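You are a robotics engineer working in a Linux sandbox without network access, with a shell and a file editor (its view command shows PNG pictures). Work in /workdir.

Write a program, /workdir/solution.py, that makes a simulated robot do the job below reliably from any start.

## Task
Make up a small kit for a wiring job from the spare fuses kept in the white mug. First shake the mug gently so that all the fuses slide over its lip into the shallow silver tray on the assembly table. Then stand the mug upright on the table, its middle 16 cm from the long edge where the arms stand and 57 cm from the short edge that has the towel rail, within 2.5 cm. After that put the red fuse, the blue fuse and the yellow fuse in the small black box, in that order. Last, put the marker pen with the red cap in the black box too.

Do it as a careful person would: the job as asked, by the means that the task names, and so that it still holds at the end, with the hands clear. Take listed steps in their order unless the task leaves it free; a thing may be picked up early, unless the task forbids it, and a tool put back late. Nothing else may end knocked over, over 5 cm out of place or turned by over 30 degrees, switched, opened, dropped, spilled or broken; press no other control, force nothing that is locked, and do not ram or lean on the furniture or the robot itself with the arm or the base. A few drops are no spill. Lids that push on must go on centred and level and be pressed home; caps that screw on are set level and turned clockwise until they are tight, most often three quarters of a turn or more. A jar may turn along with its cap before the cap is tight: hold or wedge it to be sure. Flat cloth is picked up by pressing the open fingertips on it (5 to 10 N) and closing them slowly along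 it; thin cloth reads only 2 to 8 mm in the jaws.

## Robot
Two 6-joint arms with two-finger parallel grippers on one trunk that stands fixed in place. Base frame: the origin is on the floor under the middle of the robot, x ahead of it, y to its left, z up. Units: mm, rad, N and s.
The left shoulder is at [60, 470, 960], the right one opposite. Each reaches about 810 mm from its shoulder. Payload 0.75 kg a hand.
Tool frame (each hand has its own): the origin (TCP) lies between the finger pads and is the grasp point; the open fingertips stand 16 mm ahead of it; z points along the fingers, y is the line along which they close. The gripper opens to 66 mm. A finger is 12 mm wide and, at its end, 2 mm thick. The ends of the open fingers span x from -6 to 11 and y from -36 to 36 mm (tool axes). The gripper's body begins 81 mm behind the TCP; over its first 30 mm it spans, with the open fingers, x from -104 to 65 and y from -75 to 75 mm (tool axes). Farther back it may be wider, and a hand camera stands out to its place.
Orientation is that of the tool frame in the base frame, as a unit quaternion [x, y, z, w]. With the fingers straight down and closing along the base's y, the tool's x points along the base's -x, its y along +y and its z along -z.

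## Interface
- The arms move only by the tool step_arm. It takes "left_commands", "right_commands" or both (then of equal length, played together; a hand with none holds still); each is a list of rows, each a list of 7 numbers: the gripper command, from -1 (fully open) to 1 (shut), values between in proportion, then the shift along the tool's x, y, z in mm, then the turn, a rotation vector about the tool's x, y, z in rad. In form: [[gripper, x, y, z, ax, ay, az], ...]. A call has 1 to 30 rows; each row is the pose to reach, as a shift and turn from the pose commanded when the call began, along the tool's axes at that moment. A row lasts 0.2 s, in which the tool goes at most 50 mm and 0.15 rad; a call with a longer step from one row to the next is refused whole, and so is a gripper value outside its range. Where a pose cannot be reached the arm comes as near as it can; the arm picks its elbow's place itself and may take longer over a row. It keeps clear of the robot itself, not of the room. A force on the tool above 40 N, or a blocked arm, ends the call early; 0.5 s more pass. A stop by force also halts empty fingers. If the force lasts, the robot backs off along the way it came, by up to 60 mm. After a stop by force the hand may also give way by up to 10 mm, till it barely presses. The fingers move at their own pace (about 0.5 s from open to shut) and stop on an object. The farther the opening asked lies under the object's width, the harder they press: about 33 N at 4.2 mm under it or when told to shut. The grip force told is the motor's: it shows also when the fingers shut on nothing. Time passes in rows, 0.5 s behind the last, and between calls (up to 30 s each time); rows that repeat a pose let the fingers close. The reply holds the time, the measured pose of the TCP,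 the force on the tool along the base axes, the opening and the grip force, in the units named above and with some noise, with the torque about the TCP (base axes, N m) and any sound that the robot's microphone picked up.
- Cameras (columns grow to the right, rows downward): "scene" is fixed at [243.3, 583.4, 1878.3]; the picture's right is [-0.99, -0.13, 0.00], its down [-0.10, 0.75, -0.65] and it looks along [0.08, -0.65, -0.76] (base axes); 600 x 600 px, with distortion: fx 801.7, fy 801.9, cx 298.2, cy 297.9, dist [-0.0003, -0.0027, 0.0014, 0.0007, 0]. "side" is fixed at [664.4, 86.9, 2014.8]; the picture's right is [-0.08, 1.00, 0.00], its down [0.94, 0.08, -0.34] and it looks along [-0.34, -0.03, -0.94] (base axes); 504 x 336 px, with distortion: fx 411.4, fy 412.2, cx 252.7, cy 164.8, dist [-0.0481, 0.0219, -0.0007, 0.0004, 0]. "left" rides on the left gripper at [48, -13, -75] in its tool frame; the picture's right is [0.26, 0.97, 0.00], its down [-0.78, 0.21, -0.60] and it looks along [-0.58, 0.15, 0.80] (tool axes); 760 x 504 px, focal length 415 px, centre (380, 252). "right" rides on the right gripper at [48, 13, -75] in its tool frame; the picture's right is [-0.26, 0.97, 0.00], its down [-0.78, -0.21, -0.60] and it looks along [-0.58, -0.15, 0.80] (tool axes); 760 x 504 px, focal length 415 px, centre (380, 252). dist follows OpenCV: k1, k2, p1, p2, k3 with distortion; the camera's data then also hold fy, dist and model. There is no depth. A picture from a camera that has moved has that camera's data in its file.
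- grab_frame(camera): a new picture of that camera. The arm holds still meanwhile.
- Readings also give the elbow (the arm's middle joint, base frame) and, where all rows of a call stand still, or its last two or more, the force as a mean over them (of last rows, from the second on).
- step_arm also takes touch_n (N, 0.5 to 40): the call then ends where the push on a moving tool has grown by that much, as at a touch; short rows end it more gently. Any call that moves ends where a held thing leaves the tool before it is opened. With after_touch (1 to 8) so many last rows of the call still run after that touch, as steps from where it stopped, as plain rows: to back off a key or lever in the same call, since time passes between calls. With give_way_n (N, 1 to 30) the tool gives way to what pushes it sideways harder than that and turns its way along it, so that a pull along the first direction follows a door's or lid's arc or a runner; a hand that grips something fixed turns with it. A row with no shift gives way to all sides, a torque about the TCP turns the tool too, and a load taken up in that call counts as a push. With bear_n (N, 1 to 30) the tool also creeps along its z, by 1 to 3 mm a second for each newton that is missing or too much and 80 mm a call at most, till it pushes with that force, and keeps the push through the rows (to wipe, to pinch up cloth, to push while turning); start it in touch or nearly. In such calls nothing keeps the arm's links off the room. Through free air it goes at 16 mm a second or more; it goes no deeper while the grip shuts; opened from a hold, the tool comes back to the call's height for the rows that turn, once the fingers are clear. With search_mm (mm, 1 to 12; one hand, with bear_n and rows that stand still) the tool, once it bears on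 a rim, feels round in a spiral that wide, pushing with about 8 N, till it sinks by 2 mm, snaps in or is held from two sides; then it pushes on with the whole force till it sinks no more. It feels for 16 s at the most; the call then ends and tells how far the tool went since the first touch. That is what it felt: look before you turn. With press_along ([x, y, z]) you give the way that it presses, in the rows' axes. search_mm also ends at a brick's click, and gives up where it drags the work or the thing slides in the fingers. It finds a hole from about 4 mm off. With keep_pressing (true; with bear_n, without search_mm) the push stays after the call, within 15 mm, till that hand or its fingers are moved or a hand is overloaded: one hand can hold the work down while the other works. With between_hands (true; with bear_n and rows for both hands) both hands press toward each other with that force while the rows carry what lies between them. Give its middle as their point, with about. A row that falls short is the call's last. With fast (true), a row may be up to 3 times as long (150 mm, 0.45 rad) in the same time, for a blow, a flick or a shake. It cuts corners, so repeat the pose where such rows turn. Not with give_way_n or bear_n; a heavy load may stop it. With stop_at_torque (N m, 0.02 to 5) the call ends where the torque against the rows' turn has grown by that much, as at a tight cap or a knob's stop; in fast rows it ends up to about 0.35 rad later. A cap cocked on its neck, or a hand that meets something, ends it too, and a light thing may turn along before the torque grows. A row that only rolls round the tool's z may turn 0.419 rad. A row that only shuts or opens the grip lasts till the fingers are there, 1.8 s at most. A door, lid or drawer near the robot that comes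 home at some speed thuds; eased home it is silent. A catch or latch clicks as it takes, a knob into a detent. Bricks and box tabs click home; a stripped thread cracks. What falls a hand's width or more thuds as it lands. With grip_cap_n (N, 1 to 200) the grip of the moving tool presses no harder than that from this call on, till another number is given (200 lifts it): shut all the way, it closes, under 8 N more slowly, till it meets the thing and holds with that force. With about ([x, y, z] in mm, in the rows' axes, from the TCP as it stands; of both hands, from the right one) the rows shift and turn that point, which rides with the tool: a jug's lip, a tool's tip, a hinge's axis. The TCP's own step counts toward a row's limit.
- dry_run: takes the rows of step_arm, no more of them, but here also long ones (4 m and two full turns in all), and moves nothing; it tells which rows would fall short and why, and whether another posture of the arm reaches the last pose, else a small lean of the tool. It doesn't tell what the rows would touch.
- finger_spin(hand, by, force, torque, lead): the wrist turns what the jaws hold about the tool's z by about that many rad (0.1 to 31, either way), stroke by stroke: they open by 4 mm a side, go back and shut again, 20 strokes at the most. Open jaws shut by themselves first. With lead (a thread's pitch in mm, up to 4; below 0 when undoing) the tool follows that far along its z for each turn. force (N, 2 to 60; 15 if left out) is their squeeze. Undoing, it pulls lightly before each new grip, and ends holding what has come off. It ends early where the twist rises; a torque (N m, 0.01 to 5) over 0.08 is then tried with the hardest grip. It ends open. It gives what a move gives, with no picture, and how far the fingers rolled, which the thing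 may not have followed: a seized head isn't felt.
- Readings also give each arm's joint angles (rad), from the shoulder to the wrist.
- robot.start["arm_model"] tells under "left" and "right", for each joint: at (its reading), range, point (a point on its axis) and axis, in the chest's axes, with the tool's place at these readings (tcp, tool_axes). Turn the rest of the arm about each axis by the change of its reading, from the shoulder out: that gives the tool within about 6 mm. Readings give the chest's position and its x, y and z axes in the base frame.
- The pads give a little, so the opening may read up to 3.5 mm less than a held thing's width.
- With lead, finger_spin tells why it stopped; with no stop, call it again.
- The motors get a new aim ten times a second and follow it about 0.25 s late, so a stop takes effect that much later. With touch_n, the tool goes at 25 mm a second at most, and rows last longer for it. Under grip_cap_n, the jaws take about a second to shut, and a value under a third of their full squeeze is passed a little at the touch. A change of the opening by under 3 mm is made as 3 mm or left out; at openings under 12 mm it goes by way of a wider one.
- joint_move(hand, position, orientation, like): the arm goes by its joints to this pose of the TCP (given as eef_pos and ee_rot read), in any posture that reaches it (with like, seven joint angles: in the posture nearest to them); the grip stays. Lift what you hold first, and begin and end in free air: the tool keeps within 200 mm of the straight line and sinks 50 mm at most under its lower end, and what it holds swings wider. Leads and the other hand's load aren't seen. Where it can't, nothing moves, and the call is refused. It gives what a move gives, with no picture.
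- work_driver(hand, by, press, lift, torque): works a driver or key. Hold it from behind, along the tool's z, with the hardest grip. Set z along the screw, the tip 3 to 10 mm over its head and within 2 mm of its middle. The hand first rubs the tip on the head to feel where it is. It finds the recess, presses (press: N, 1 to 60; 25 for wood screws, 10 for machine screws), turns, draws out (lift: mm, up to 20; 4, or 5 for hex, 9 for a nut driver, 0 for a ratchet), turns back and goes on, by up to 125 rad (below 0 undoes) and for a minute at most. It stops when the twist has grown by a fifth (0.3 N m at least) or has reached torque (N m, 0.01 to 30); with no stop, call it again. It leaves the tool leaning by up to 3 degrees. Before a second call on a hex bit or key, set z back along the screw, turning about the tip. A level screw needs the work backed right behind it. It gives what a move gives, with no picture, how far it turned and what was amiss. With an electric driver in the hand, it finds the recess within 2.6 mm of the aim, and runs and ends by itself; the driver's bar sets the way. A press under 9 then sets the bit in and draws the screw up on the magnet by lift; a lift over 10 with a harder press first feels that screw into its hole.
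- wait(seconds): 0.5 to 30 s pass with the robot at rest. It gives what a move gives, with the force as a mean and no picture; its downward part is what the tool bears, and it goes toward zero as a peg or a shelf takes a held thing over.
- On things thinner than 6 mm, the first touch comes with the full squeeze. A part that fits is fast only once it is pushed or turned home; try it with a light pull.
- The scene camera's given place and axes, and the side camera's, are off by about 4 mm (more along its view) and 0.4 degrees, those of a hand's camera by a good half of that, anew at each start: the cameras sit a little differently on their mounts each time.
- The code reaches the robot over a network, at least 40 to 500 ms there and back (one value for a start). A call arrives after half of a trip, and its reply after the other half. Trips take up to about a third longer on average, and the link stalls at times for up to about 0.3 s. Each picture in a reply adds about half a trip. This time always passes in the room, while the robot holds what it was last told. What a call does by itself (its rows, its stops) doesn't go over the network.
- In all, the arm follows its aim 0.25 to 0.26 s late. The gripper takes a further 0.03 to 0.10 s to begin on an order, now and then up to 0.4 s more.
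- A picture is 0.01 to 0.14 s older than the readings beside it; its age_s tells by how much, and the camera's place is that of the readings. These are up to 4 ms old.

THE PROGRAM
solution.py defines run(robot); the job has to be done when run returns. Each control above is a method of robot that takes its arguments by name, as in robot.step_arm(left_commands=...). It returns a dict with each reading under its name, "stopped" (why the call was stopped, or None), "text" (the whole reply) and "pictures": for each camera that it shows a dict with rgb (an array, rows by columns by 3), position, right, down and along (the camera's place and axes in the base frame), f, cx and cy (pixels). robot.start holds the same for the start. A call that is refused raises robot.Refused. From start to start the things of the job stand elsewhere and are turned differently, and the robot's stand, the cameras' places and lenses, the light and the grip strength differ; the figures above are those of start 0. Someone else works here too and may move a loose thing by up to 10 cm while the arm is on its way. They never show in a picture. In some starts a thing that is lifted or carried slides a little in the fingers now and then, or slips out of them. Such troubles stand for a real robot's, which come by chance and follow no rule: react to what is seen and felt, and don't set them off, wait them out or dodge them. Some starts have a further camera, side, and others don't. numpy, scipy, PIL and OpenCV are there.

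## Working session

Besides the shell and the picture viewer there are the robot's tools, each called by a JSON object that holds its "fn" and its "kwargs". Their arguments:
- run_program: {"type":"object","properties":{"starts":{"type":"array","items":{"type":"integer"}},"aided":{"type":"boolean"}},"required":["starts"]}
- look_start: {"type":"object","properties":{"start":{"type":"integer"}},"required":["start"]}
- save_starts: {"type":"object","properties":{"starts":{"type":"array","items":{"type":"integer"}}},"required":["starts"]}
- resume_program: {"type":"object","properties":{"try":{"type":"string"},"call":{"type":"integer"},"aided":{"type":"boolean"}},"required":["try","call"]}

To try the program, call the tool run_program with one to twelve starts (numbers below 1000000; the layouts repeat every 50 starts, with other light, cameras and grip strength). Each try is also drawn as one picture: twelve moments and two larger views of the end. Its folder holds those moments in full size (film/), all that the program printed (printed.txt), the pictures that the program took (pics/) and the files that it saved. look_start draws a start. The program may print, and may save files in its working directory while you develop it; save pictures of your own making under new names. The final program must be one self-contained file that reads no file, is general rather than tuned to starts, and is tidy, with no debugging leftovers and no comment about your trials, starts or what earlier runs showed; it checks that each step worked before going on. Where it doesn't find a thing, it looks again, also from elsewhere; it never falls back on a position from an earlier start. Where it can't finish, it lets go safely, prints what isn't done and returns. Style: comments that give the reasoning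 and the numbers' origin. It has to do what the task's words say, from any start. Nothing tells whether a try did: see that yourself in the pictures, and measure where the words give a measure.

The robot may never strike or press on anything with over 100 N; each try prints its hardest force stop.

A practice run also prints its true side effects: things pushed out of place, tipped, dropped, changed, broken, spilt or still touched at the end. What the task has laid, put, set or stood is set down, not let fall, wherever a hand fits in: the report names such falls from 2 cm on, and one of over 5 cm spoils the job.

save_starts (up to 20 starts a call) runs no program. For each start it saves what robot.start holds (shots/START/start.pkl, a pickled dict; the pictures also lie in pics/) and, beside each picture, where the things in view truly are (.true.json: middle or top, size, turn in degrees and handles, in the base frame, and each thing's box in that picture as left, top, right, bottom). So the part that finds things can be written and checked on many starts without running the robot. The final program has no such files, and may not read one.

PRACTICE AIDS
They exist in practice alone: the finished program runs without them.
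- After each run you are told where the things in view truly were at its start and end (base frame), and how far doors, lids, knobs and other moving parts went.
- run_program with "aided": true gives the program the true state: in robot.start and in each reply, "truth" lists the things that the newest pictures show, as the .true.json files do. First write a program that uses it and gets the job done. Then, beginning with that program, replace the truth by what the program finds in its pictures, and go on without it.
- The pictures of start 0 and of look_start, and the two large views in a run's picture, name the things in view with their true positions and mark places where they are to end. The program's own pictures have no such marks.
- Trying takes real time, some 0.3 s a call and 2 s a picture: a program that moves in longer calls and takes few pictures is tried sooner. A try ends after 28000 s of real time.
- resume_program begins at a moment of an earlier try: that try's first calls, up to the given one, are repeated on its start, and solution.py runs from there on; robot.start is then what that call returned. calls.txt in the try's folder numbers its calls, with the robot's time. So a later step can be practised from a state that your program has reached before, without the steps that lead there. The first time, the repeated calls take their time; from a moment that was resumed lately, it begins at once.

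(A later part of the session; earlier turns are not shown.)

```bash
cd /workdir; cat src/50_plans.py src/40_arm.py
```

```text
# ---------------------------------------------------------------------------------- planning

# A pose of the tool, and how it is reached: along the tool's own axis, which keeps the goal in the
# camera's view, and straight down for the last `rise` mm.
Plan = namedtuple("Plan", "cost place axes opening rise")
RISE = 20.0

# Ways to hold loose things: the line to close along, the middle of the hold, its width and its cost.
HOLDS = {**dict.fromkeys(FUSES, [((1, 0, 0), (0, 0, 0), 29, 0), ((0, 1, 0), (0, BLADE / 2, 0), 32, 0.7),
                                 ((0, 0, 1), (0, 0, 0), 8, 0)]),
         "pen": [((0, 1, 0), (0, 0, 0), 18, 0)]}
PAD = np.array([3.2, 0.0, 12.0])              # the middle of the last 8 mm of the pads (tool frame)


def way_back(axes, rise, distance):
    """The shift from a planned pose to where the tool is this far before it."""
    return min(distance, rise) * UP - max(distance - rise, 0) * axes[..., 2]


class Planner:
    """Chooses poses and paths for an arm among these solids. After a setback, `variety` adds random
    costs, so that the next go differs from the last."""

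    def __init__(self, arm, solids, variety=0.0):
        self.arm, self.solids, self.variety = arm, solids, variety

    def cheapest(self, places, axes, cost, opening, rise=RISE, stops=(0, 8, 20, 45, 80), room=0.0):
        """The best of these poses, counting the worst that is met at the stops on the way to them."""
        points, stops = self.arm.points(opening), [places + way_back(axes, rise, stop) for stop in stops]
        cost = cost + self.variety * RANDOM.random(len(places))
        cost = cost + np.max([strain(self.arm.joints(stop, axes)) for stop in stops], axis=0)
        best = Plan(np.inf, *[None] * 4)
        for few in np.array_split(np.argsort(cost), len(cost) // 300 + 1):
            if cost[few[0]] >= best.cost:
                break
            total = cost[few] + np.max([crowding(self.solids, points, stop[few], axes[few], room) for stop in stops], axis=0)
            i = few[total.argmin()]
            best = min(best, Plan(total.min(), places[i], axes[i], opening, rise), key=lambda plan: plan.cost)
        return best

    def path_cost(self, joints, room):
        """The cost of each path in [path, step, joint]."""
        steps = joints.reshape(-1, 6)
        cost = strain(steps) + crowding(self.solids, self.arm.points(self.arm.width), *self.arm.poses(steps), room)
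        cost = cost.reshape(joints.shape[:2])
        return cost.max(axis=1) + 3 * cost.mean(axis=1)

    def route(self, place, axes):
        """A path in joint angles to a pose, lifted from the shoulder as far as things are in the way."""
        share, rises = np.linspace(0, 1, 25)[:, None], np.array([0, 0.07, 0.15, 0.25, 0.4])
        path = self.arm.at + share ** 2 * (3 - 2 * share) * (self.arm.joints(place, axes) - self.arm.at)
        paths = path + np.multiply.outer(rises, np.sin(np.pi * share) * [0, -1, 0, 0, 0, 0])
        return paths[np.argmin(self.path_cost(paths, 15) + 4 * rises), 1:]

    def viewpoint(self, target, distance, slant):
        """A pose that shows the target over the fingertips, seen at about `slant` from the vertical."""
        ray = np.array([0, -0.2, 0.98]) @ self.arm.eye_axes
        turn, pitch, spin = grid(range(-90, 91, 15), range(30, 121, 6), range(-90, 91, 30)).T * DEGREE
        axes = tool_axes(heading_of(target - self.arm.shoulder) + turn, pitch) @ rot(np.outer(spin, UP))
        eyes = target - distance * axes @ ray
        cost = ((np.arccos(-(axes @ ray)[:, 2]) - slant) / 0.25) ** 2 + turn ** 2 + spin ** 2
        return self.cheapest(eyes - axes @ self.arm.eye, axes, cost, OPEN, stops=[0], room=25)

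    def grasp(self, name, fit):
        """Fingertips astride a fuse or the pen, as deep as its underside. A leaning tool reaches
        farther; tight jaws, a skew or a hold off the middle get past walls and neighbours."""
        (centre, frame), plans = pose_of(name, fit), []
        bottom = (centre + outline(name) @ frame.T)[:, 2].min()
        for line_of_hold, middle, width, price in HOLDS[name]:
            closing, middle = frame @ line_of_hold, centre + frame @ middle
            slope = np.arcsin(closing[2])
            if abs(slope) > 50 * DEGREE:
                continue
            flip, skew, lean, slide, follow = grid((-90, 90), range(-14, 15, 7), range(-60, 61, 10), (-5, 0, 5),
                                                   (0, 1) if abs(slope) > 0.1 else [0]).T
            heading = heading_of(closing) + (flip + skew) * DEGREE
            axes = (rot(np.outer(follow * slope, flat(heading_of(closing) - np.pi / 2)))
                    @ tool_axes(heading, (90 - lean) * DEGREE))
            places = middle + slide[:, None] * flat(heading) - axes @ PAD
            tips = (axes[:, 2] @ finger_corners(width, [0]).reshape(-1, 3).T).min(axis=1)
            places[:, 2] = max(bottom, middle[2] - abs(closing[2]) * width / 2 - 8) - tips
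            cost = price + (skew / 12) ** 2 + (lean / 35) ** 2 + (slide / 7) ** 2 + ((1 - follow) * slope / 0.25) ** 2
            plans += [self.cheapest(places, axes, cost + tight, width + 2 * clearance) for clearance, tight in ((8, 0), (4, 1))]
        return min(plans, key=lambda plan: plan.cost)

    def fingertip(self, fit, shift):
        """Shut fingertips on top of a fuse, where they can draw it along by `shift`."""
        turn, lean, x, y = grid(range(-90, 91, 15), range(0, 61, 5), (-7, 0, 7), (-5, 0, 5)).T
        axes = tool_axes(heading_of(fit.place - self.arm.shoulder) + turn * DEGREE, (90 - lean) * DEGREE)
        places = fit.place + np.c_[x, y, 0 * x] @ fit.axes.T + UP * FUSE_BODY[2] / 2 - axes @ (7, 0, 16)
        cost = (lean / 35) ** 2 + (x / 10) ** 2 + (y / 7) ** 2
        return self.cheapest(places, axes, cost + crowding(self.solids, self.arm.points(0), places + shift, axes), 0, room=3)

    def drop(self, name, fit, toward):
        """A pose that lays what is held on the floor of the tray or the box, rather near `toward`."""
        arm, floor = self.arm, fit.place + FLOOR * UP
        if arm.held == "pen":    # longer than the box: 42 degrees leave it 5 mm to each wall
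            turn, dip = grid((-138, -42, 42, 138), range(-12, 13, 4)).T
            places, axes = arm.holding_at(floor, rot(np.outer(fit.heading + turn * DEGREE, UP)) @ rot(np.outer(dip * DEGREE, [0, 1, 0])))
            cost, floor = (dip / 5) ** 2, floor + FUSE_BODY[2] * UP    # it comes to lie on the fuses
        else:
            x, y, turn, lean = grid(range(-36, 37, 9), range(-36, 37, 9), range(-105, 106, 15), range(0, 61, 15)).T
            axes = tool_axes(heading_of(floor - arm.shoulder) + turn * DEGREE, (90 - lean) * DEGREE)
            spots = floor + np.c_[x, y, 0 * x] @ rot(fit.heading * UP).T
            places = spots - axes @ arm.grip[0]
            cost = 8 * (1 - (axes @ arm.grip[1])[:, 2, 2] ** 2) + length(spots - toward) / 40
            cost += 100 * (gap(room_in(name, fit), spots + 50 * UP) > -20)
        lowest = np.vstack([arm.load_points(), finger_corners(arm.width, [0]).reshape(-1, 3)])
        places[:, 2] = floor[2] - (axes[:, 2] @ lowest.T).min(axis=1)
        cost += 0.2 * length(arm.joints(places, axes) - arm.at)
        return self.cheapest(places, axes, cost, arm.width + 8, np.inf, room=0 if arm.held == "pen" else 7)

    def handle(self, mug):
        """One finger through the mug's handle and one outside it, so that the lip stays free and a
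        mug that slides still hangs on a finger."""
        side, pitch = grid((-90, 90), (24, 30, 38, 46)).T * DEGREE
        axes = tool_axes(mug.heading + side, pitch)
        places = mug.place + 72 * flat(mug.heading) + 56 * UP - 2 * axes[..., 2]
        return self.cheapest(places, axes, (pitch / DEGREE - 30) ** 2 / 100, 28, rise=0)

    def pour(self, stance, tray):
        """The stances from which to shake the mug over the tray, coming from `stance`.

        The lip hangs 35 mm short of the tray's middle, since the fuses slide on by about as much,
        and goes to and fro along the tray, so that they don't land in a heap.
        """
        way, spin = grid(stance[2] / DEGREE + np.arange(-120, 121, 10), range(-30, 31, 10)).T * DEGREE
        lips = tray.place - 35 * flat(way)
        stances = np.stack([np.c_[(lips + (-1) ** i * 14 * flat(tray.heading))[:, :2], way, spin, np.full(len(way), tilt)]
                            for i, tilt in enumerate(SHAKE_TILTS)], axis=1)
        path = np.concatenate([np.linspace(stance, stances[:, 0], 10, axis=1), stances[:, 1:]], axis=1)
        joints = self.arm.joints(*self.arm.holding_at(*mug_poses(path.reshape(-1, 5)))).reshape(len(way), -1, 6)
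        cost = (self.path_cost(joints, 0) + 20 * (abs(np.diff(joints, axis=1)).max(axis=(1, 2)) > 0.8)
                + (spin / 0.4) ** 2 + 2 * np.sin(way - tray.heading) ** 2
                + 9 * ramp(joints[..., 2].min(axis=1), 1.2, 0.6) ** 2)    # the load adds to the friction
        return stances[cost.argmin()], cost.min()


# The mug's wall is level at 90 degrees, and by 130 even a fuse that doesn't hop slides down it.
SHAKE_TILTS = np.array([84, 98, 106, 114, 122, 130]) * DEGREE


def mug_poses(stances):
    """Poses of the mug for stances, which are rows of: x and y of the lip's lowest point, the heading
    to pour along, the handle's turn from the top, and the tilt. The mug stays just over the tray's rim."""
    x, y, way, spin, tilt = np.transpose(stances)
    axes = tool_axes(way, tilt - np.pi / 2)
    height = TABLE + TRAY_SIZE[2] + 15 + MUG_HEIGHT * np.maximum(np.cos(tilt), 0) + 15 * ramp(tilt, 1.6, 1.2)
    return np.c_[x, y, height] - axes @ (MUG_RADIUS, 0, MUG_HEIGHT), axes @ rot(np.outer(np.pi + spin, UP))


def upright_stance(place, heading):
    return np.r_[(place - MUG_RADIUS * flat(heading))[:2], wrap(heading - np.pi), 0, 0]


# ---------------------------------------------------------------------------------- the arms

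UPPER_ARM, FOREARM, HAND = 305.9, 300.0, 200.0    # shoulder to elbow to wrist to TCP, from arm_model
OPEN = 66.0


class Setback(Exception):
    """A step went wrong in a way that another go may mend."""


def strain(joints):
    """Cost of postures. The hard limits lie a little inside the joints' ranges, clear of the straight
    wrist, and clear of the straight elbow, where friction reads as a large force."""
    _, shoulder, elbow, roll, wrist, spin = np.moveaxis(joints, -1, 0)
    cost = 0
    for angle, easy, hard in ((elbow, 0.9, 0.5), (elbow, 2.2, 2.6), (shoulder, -0.4, -0.8), (shoulder, 1.15, 1.3),
                              (abs(roll), 1.6, 2.7), (wrist, 0.6, 0.3), (wrist, 2.0, 2.16), (abs(spin), 2.2, 2.95)):
        share = np.maximum((angle - easy) / (hard - easy), 0)
        cost = cost + 3 * np.minimum(share, 1) ** 2 + 100 * (share > 1) * share
    return cost


def lead(joints, sense):
    """How far each joint's aim has to be ahead of it to drive it in this sense, as measured by moving
    the joints to and fro. The shoulder's friction and its sag both grow with the wrist's reach."""
    reach = UPPER_ARM * np.sin(joints[1]) + FOREARM * np.sin(joints[1] + joints[2])
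    return (sense * [2, 0.038 * reach, 7, 3, 3, 2] - [0, 0.08 * reach, 0, 0, 0, 0]) / 1000


class Arm:
    """One arm with its gripper and camera."""

    def __init__(self, robot, side):
        self.robot, self.side = robot, side
        self.shoulder = np.add(robot.start["chest position"], [60, 470 if side == "left" else -470, 0])
        self.read(robot.start)
        self.aim, self.opening, self.force = self.at, OPEN, 200
        self.way_out = None                  # what `withdraw` needs while the fingers are among things
        self.stopped = False                 # whether the last move ended early
        self.sense = np.zeros(6)             # in which each joint was last driven
        self.held, self.grip = None, None    # the name of what is held and its pose in the tool frame
        picture = robot.start["pictures"][side]
        self.eye = self.axes.T @ (picture["position"] - self.place)
        self.eye_axes = np.array([picture["right"], picture["down"], picture["along"]]) @ self.axes
        self.housing = self.eye + grid((-8, 0, 8), (-8, 8), (-1, -9, -17)) @ self.eye_axes    # of the camera
        self.mount_errors = []
        self.tilt = 0 * UP                   # by which the hand's readings last made standing things lean

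    def read(self, reply):
        self.place = np.array(reply[self.side + "_eef_pos"], float)
        self.axes = Rotation.from_quat(reply[self.side + "_ee_rot"]).as_matrix()
        self.width, self.elbow = reply[self.side + "_width"], np.array(reply[self.side + "_elbow"], float)
        self.at = self.joints(self.place, self.axes)

    def joints(self, places, axes):
        """Waist, shoulder, elbow, forearm roll, wrist pitch and tool roll for poses, elbow up."""
        wrist = places - HAND * axes[..., 2] - self.shoulder
        cosine = (length(wrist) ** 2 - UPPER_ARM ** 2 - FOREARM ** 2) / (2 * UPPER_ARM * FOREARM)
        waist, elbow = heading_of(wrist), np.arccos(np.clip(cosine, -1, 1))
        shoulder = (np.arctan2(length(wrist[..., :2]), wrist[..., 2])
                    - np.arctan2(FOREARM * np.sin(elbow), UPPER_ARM + FOREARM * np.cos(elbow)))
        rest = np.swapaxes(tool_axes(waist, shoulder + elbow - np.pi / 2), -1, -2) @ axes
        return np.stack([waist, shoulder, elbow, heading_of(rest[..., 2]), np.arccos(np.clip(rest[..., 2, 2], -1, 1)),
                         np.arctan2(rest[..., 2, 1], -rest[..., 2, 0])], axis=-1)

    def poses(self, joints):
        waist, shoulder, elbow, roll, wrist, spin = np.moveaxis(joints, -1, 0)
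        upper, fore = (tool_axes(waist, angle - np.pi / 2) for angle in (shoulder, shoulder + elbow))
        axes = fore @ tool_axes(roll, wrist - np.pi / 2) @ rot(np.multiply.outer(spin, UP))
        return self.shoulder + UPPER_ARM * upper[..., 2] + FOREARM * fore[..., 2] + HAND * axes[..., 2], axes

    def load_points(self):
        return self.grip[0] + outline(self.held) @ self.grip[1].T if self.held else np.zeros((0, 3))

    def points(self, opening):
        """The hand with its camera and what it holds (tool frame)."""
        return np.vstack([hand_points(opening), self.housing, self.load_points()])

    def hide_in(self, view):
        """Covers the forearm, the hand and what it holds in another camera's view."""
        hand, link = self.points(self.width), 28 * grid((-1, 1), (-1, 1), (-1, 1))
        for part in (hand[hand[:, 2] > -60], hand[hand[:, 2] < -50]):
            view.cover(self.place + part @ self.axes.T, 8)
        view.cover(np.vstack([self.elbow + link, self.place - HAND * self.axes[:, 2] + link]), 8)

    def load_pose(self):
        return self.place + self.axes @ self.grip[0], self.axes @ self.grip[1]

    def take_on(self, name, place, axes):
        """Notes that the thing at this pose now moves with the hand."""
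        self.held, self.grip = name, ((place - self.place) @ self.axes, self.axes.T @ axes)

    def holding_at(self, places, axes):
        """Tool poses that bring the held thing to these poses."""
        axes = axes @ self.grip[1].T
        return places - turned(axes, self.grip[0]), axes

    def send(self, aims, wobble=0 * UP, **options):
        """Plays these joint aims as rows, every other one shifted by `wobble` either way."""
        for first in range(0, len(aims), 30):
            part = aims[first:first + 30]
            (origin, frame), (places, axes) = self.poses(self.aim), self.poses(part)
            places[:-1] += np.outer((-1) ** np.arange(len(part) - 1), wobble)
            rows = np.c_[np.full(len(part), 1 - 2 * self.opening / OPEN), (places - origin) @ frame, rotvec(frame.T @ axes)]
            reply = self.robot.step_arm(**{self.side + "_commands": rows.tolist()}, **options)
            self.read(reply)
            self.aim = part[-1]
            # A stop leaves the aim where the arm is; so does a row that falls short, without a word.
            if reply["stopped"] or length(self.place - places[-1]) > 55:
                self.aim, self.sense, self.stopped = self.at, np.zeros(6), True
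                raise Setback(f"the {self.side} arm was stopped: {reply['stopped'] or 'out of reach'}")

    def trail(self):
        """The soft joints trail their aims; this is the part of it that `lead` doesn't explain."""
        return self.aim - self.at - lead(self.at, self.sense)

    def follow(self, path, pace, trail=None, **options):
        """Runs through joint angles at `pace` mm a row; slower where the elbow is nearly straight.
        The aims allow for the present trail, unless another is given."""
        aims, wanted, trail = [self.aim], self.at, self.trail() if trail is None else trail
        for joints in path:
            moves = abs(joints - wanted) > 0.002    # about 1 mm at the tool
            wanted, self.sense = np.where(moves, joints, wanted), np.where(moves, np.sign(joints - wanted), self.sense)
            aims.append(wanted + lead(wanted, self.sense) + trail)
        places, axes = self.poses(np.array(aims))
        shifts, turns = length(np.diff(places, axis=0)), length(rotvec(np.swapaxes(axes[:-1], 1, 2) @ axes[1:]))
        stretches = abs(np.diff(1 / np.maximum(np.array(aims)[:, 2], 0.2)))
        rows = np.r_[0, np.cumsum(np.max([shifts / pace, turns / min(pace / 120, 0.13), stretches / 0.09], axis=0) + 1e-6)]
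        steps = np.linspace(0, rows[-1], int(rows[-1]) + 2)[1:]
        self.send(np.array([[np.interp(step, rows, column) for column in np.transpose(aims)]
                            for step in [*steps, steps[-1]]]), **options)

    def line(self, place, axes, pace=12.0, **options):
        """Goes straight to a pose, as far as that can be reached."""
        turn = rotvec(self.axes.T @ axes)
        shares = np.linspace(0, 1, int(max(length(place - self.place) / 3, length(turn) / 0.03)) + 2)[1:, None]
        path = self.joints(self.place + shares * (place - self.place), self.axes @ rot(shares * turn))
        if path[:, 2].min() < min(0.3, self.at[2] - 0.05):
            raise Setback(f"the {self.side} arm can't reach that far")
        self.follow(path, pace, **options)

    def press(self, place, axes, back=UP):
        """Advances to a pose from the direction `back` until something is in the way, eases off
        there, and returns how far short it stayed.

        The force reading is mostly friction, so a touch is told by the tool staying behind. The arm
        gives by 1 to 2 N a mm, and stages of 7 mm keep a touch light.
        """
        distance, free = (self.place - place) @ back, self.trail()
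        for left in np.linspace(distance, 0, int(abs(distance) / 7) + 2)[1:]:
            self.line(place + left * back, axes, 4)
            behind = (self.place - place) @ back - left
            if behind > 3.5 and not self.nudge(-back):
                break
            if behind < 1.5:
                free = self.trail()
        short = (self.place - place) @ back
        if behind > 1.5:
            self.line(self.place + 1.5 * back, self.axes, 4, trail=free)
        return short

    def nudge(self, way):
        """Moves the aim on twice by 2.5 mm, and tells whether the tool followed."""
        start = self.place
        for _ in range(2):
            self.line(self.place + 2.5 * way, self.axes, 4)
            if (self.place - start) @ way > 1.2:
                return True
        return False

    def withdraw(self):
        """Goes back out the way it came in, the first part of it straight up."""
        if self.way_out:
            (place, axes, rise), self.way_out = self.way_out, None
            if min(rise, place[2] - self.place[2]) > 10:
                self.line(self.place + min(rise, place[2] - self.place[2]) * UP, self.axes, 6)
            self.line(place, axes, 8)

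    def fold(self):
        """Bends a nearly straight arm. Friction reads as the largest force where shoulder and elbow
        turn against each other, so they take turns: up by the one, then in by the other."""
        self.way_out, upright = None, self.axes
        for turns in ((-0.2, -0.005), (0.005, 0.25)):
            place, axes = self.poses(self.at + [0, *turns, 0, 0, 0])
            self.follow([self.joints(place + HAND * (upright - axes)[:, 2], upright)], 8)

    def set_opening(self, opening, force=200, rows=4):
        self.opening, self.force = min(opening, OPEN), force
        self.send(np.tile(self.aim, (rows, 1)), grip_cap_n=force)

    def look(self):
        """A new view from the hand's camera. The open fingers in it show how the camera is mounted."""
        picture = self.robot.grab_frame(camera=self.side)["pictures"][self.side]
        if self.width > 40 and not self.held and len(self.mount_errors) < 4:
            self.mount_errors.append(mount_error(picture, self.place, self.axes, self.width))
        error = max(self.mount_errors, key=lambda found: found[1], default=[0 * UP])[0]
        return View({**picture, "position": picture["position"] - self.axes @ error}, (self.place, self.axes, self.width))
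```

```bash
cd /workdir; cat src/00_head.py src/10_geometry.py src/30_model.py
```

```text
"""Makes up a fuse kit: pours the fuses from the mug into the tray, stands the mug at its place,
and puts the red, the blue and the yellow fuse and then the marker pen into the black box.

Things are found by matching their outlines in the pictures: roughly with the fixed cameras, and
exactly with the camera of the hand that is about to touch them. A hand's readings are some
millimetres and degrees off, but its camera is off with it, so every last approach is steered by
that camera. Poses and paths are chosen against a simple model of the hand and of the things.

Units are mm, rad and N, in the base frame. A pose is a pair of a place and a matrix whose columns
are the axes. The sizes of the things and of the fingers were measured in calibrated pictures.
"""
from collections import namedtuple
from copy import copy
from functools import partial
from itertools import chain

import cv2
import numpy as np
from scipy.spatial.transform import Rotation

# ---------------------------------------------------------------------------------- geometry

UP = np.array([0.0, 0.0, 1.0])
DEGREE = np.pi / 180
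RANDOM = np.random.default_rng(0)

TABLE = 920.0                                 # height of the table's top
TRAY_SIZE = np.array([160.0, 110.0, 30.0])
BOX_SIZE = np.array([130.0, 120.0, 55.0])
WALL, FLOOR = 3.5, 4.0                        # thickness, in both the tray and the box
MUG_RADIUS, MUG_HEIGHT = 39.0, 95.0
PEN_SIZE = np.array([135.0, 18.0, 18.0])
FUSE_BODY = np.array([29.0, 20.0, 8.0])       # the two blades stand out along its +y
BLADE = 12.0
# Centre line of the mug's handle, which defines the mug's +x.
HANDLE = np.array([(r, 0, z) for r, z in (
    (40, 79.5), (48, 80.3), (56, 78), (63.3, 73.3), (68.7, 66.6), (71.7, 58.5), (72, 50),
    (69.6, 42), (65.6, 35.2), (61, 29), (55.5, 23.2), (48.6, 18), (40, 14.5))])

# A box with its upright edges rounded by `radius`. Coming nearer than `margin` costs, and a touch
# costs `weight`. Throughout the planning, a cost of 1 is a blemish and one of 10 is a real risk.
Solid = namedtuple("Solid", "middle half margin weight radius axes", defaults=(0, 0, 0, np.eye(3)))


def rot(vector):
    """Rotation matrices of rotation vectors."""
    return Rotation.from_rotvec(vector).as_matrix()


def rotvec(matrix):
    return Rotation.from_matrix(matrix).as_rotvec()


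def flat(angle):
    """Level unit vectors with these headings."""
    return np.stack([np.cos(angle), np.sin(angle), 0.0 * angle], axis=-1)


def heading_of(vector):
    return np.arctan2(vector[..., 1], vector[..., 0])


def length(vector):
    return np.linalg.norm(vector, axis=-1)


def ramp(value, low, high):
    """0 at `low`, 1 at `high`, and constant beyond."""
    return np.clip((value - low) / (high - low), 0, 1)


def wrap(angle, period=2 * np.pi):
    return (angle + period / 2) % period - period / 2


def grid(*axes):
    """All combinations of the values, one to a row."""
    return np.stack(np.meshgrid(*axes, indexing="ij"), -1).reshape(-1, len(axes)).astype(float)


def turned(axes, vectors):
    """Each vector turned by its own matrix."""
    return (axes @ np.asarray(vectors, float)[..., None])[..., 0]


def tool_axes(heading, pitch):
    """A tool that points along `heading`, `pitch` under the horizon, and closes level."""
    return rot(np.multiply.outer(heading, UP)) @ rot(np.multiply.outer(np.pi / 2 + pitch, [0, 1, 0]))


def gap(solid, points):
    """Distance of points from a solid, negative inside."""
    x, y, z = np.moveaxis(abs((points - np.float32(solid.middle)) @ np.float32(solid.axes)) - np.float32(solid.half), -1, 0)
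    across = np.hypot(np.maximum(x, 0), np.maximum(y, 0)) + np.minimum(np.maximum(x, y), 0) - solid.radius
    return np.hypot(np.maximum(across, 0), np.maximum(z, 0)) + np.minimum(np.maximum(across, z), 0)


def outline(name):
    """Points on the surface of a thing, in its own frame."""
    if name == "mug":
        return np.array([MUG_RADIUS * flat(a) + z * UP for a in np.arange(12) * np.pi / 6 for z in (0, 48, 95)])
    if name == "pen":
        return np.array([(x, 8.5 * np.sin(a), 8.5 * np.cos(a)) for x in (-67, -25, 25, 67) for a in np.arange(6) * np.pi / 3])
    if name == "box":
        return grid((-0.5, 0.5), (-0.5, 0.5), (0, 1)) * BOX_SIZE
    return np.vstack([grid((-1, 1), (-1, 1), (-1, 1)) * FUSE_BODY / 2, grid((-11.5, 11.5), [10 + BLADE], [0])])


def finger_corners(opening, depths=(0, 42, 58, 72)):
    """Corners of the wedge-shaped fingers at these depths from the tip: [finger, depth, corner, xyz]."""
    sections = []
    for depth in depths:
        back, front = -2.5 - 0.19 * depth, np.interp(depth, (0, 42, 58, 72), (8.9, 17.7, 31, 33))
        inner, outer = 0.04 * depth, 1.2 + 0.37 * min(depth, 64)
        sections.append([[x, opening / 2 + y, 16 - depth]
                         for x, y in ((back, inner), (front, inner), (front, outer), (back, outer))])
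    return np.array([sections, sections]) * [[[[1, -1, 1]]], [[[1, 1, 1]]]]


# ------------------------------------------------------------- what the hand must keep clear of


def walls(size):
    """The four walls of a tray, thickened outward so that no finger slips through unnoticed."""
    outs = [flat(quarter * np.pi / 2) for quarter in range(4)]
    return [Solid(out * (size / 2 - WALL + 4) + size / 2 * UP, np.where(abs(out) > 0.5, 4, size / 2), 5, 10)
            for out in outs]


SIZES = {"tray": TRAY_SIZE, "box": BOX_SIZE}
PARTS = {
    **{name: [Solid(0 * UP, FUSE_BODY / 2 - 0.5, 3, 5), Solid((0, 16, 0), (11.5, BLADE / 2, 3.5), 3, 5)]
       for name in FUSES},
    "tray": walls(TRAY_SIZE),
    "box": walls(BOX_SIZE),
    "mug": [Solid(UP * MUG_HEIGHT / 2, UP * MUG_HEIGHT / 2, 18, 30, MUG_RADIUS), Solid((58, 0, 48), (19, 7, 37), 18, 30)],
    "pen": [Solid(0 * UP, PEN_SIZE / 2, 8, 8)],
    # The table, a little sunk since fingertips may touch it, and the other tools and parts, which
    # stand from 290 mm behind its edge on and are up to 150 mm tall.
    "edge": [Solid((0, 0, -110), (2000, 2000, 100), 5, 20), Solid((590, 0, 50), (300, 2000, 100), 10, 4)],
}


def pose_of(name, fit):
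    """The pose that a fit stands for. The round pen's roll about its own axis means nothing."""
    if name == "pen":
        along = fit.axes[:, 0]
        return fit.place, rot(heading_of(along) * UP) @ rot([0, -np.arcsin(along[2]), 0])
    return fit.place, fit.axes if name in FUSES else rot(fit.heading * UP)


def apparent_pose(tcp, fit):
    """A standing thing's pose with the lean that the hand's tilt error lends it."""
    return tcp + rot(fit.tilt) @ (fit.place - tcp), fit.axes


def fit_of(place, axes):
    tilt = np.cross(UP, axes[:, 2])
    tilt *= np.arctan2(length(tilt), axes[2, 2]) / (length(tilt) + 1e-9)
    return Fit(place, heading_of(rot(-tilt) @ axes[:, 0]), tilt)


def room_in(name, fit):
    """The space over the floor of the tray or the box, 100 mm high."""
    return Solid(fit.place + (FLOOR + 50) * UP, np.r_[SIZES[name][:2] / 2 - WALL, 50], axes=rot(fit.heading * UP))


def hide_walls(view, name, fit):
    """Covers those walls of the tray or the box that stand between the camera and its floor."""
    size = SIZES[name]
    for quarter in range(4):
        out, along = flat(quarter * np.pi / 2), flat((quarter + 1) * np.pi / 2)
        corners = grid(abs(out) @ size / 2 - [0, WALL], np.array([-1, 1]) * (abs(along) @ size / 2), (0, size[2]))
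        frame = rot(fit.heading * UP) @ np.c_[out, along, UP]
        if (view.eye - fit.place) @ frame[:, 0] > corners[:, 0].min():
            view.cover(fit.place + corners @ frame.T, 3)


def hand_points(opening):
    """Points on the fingers, their rail, the housing on its back and the wrist (tool frame)."""
    return np.vstack([finger_corners(opening, (0, 5, 10, 16, 23, 31, 42, 58, 72)).reshape(-1, 3),
                      grid((-30, 33), (-75, -38, 0, 38, 75), (-72, -105)), grid((-104, -70), (-25, 25), (-88, -130)),
                      grid((-35, 35), (-35, 35), (-150, -200))])


def hand_solids(place, axes):
    """A hand as something for the other one to keep well away from."""
    return [Solid(place + axes @ middle, half, 45, 30, 0, axes)
            for middle, half in (((0, 0, -28), (25, 50, 44)), ((-20, 0, -140), (85, 75, 68)))]


def solids_of(name, place, axes):
    return [part._replace(middle=place + axes @ part.middle, axes=axes) for part in PARTS[name]]


def crowding(solids, points, places, axes, room=0.0):
    """Cost of having these points at each pose; `room` widens all margins."""
    points = np.float32(places[:, None] + points @ np.swapaxes(axes, -1, -2))
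    cost = np.zeros(len(places))
    for solid in solids:
        cost += solid.weight * np.maximum(1 - gap(solid, points).min(axis=1) / (solid.margin + room), 0) ** 2
    return cost
```

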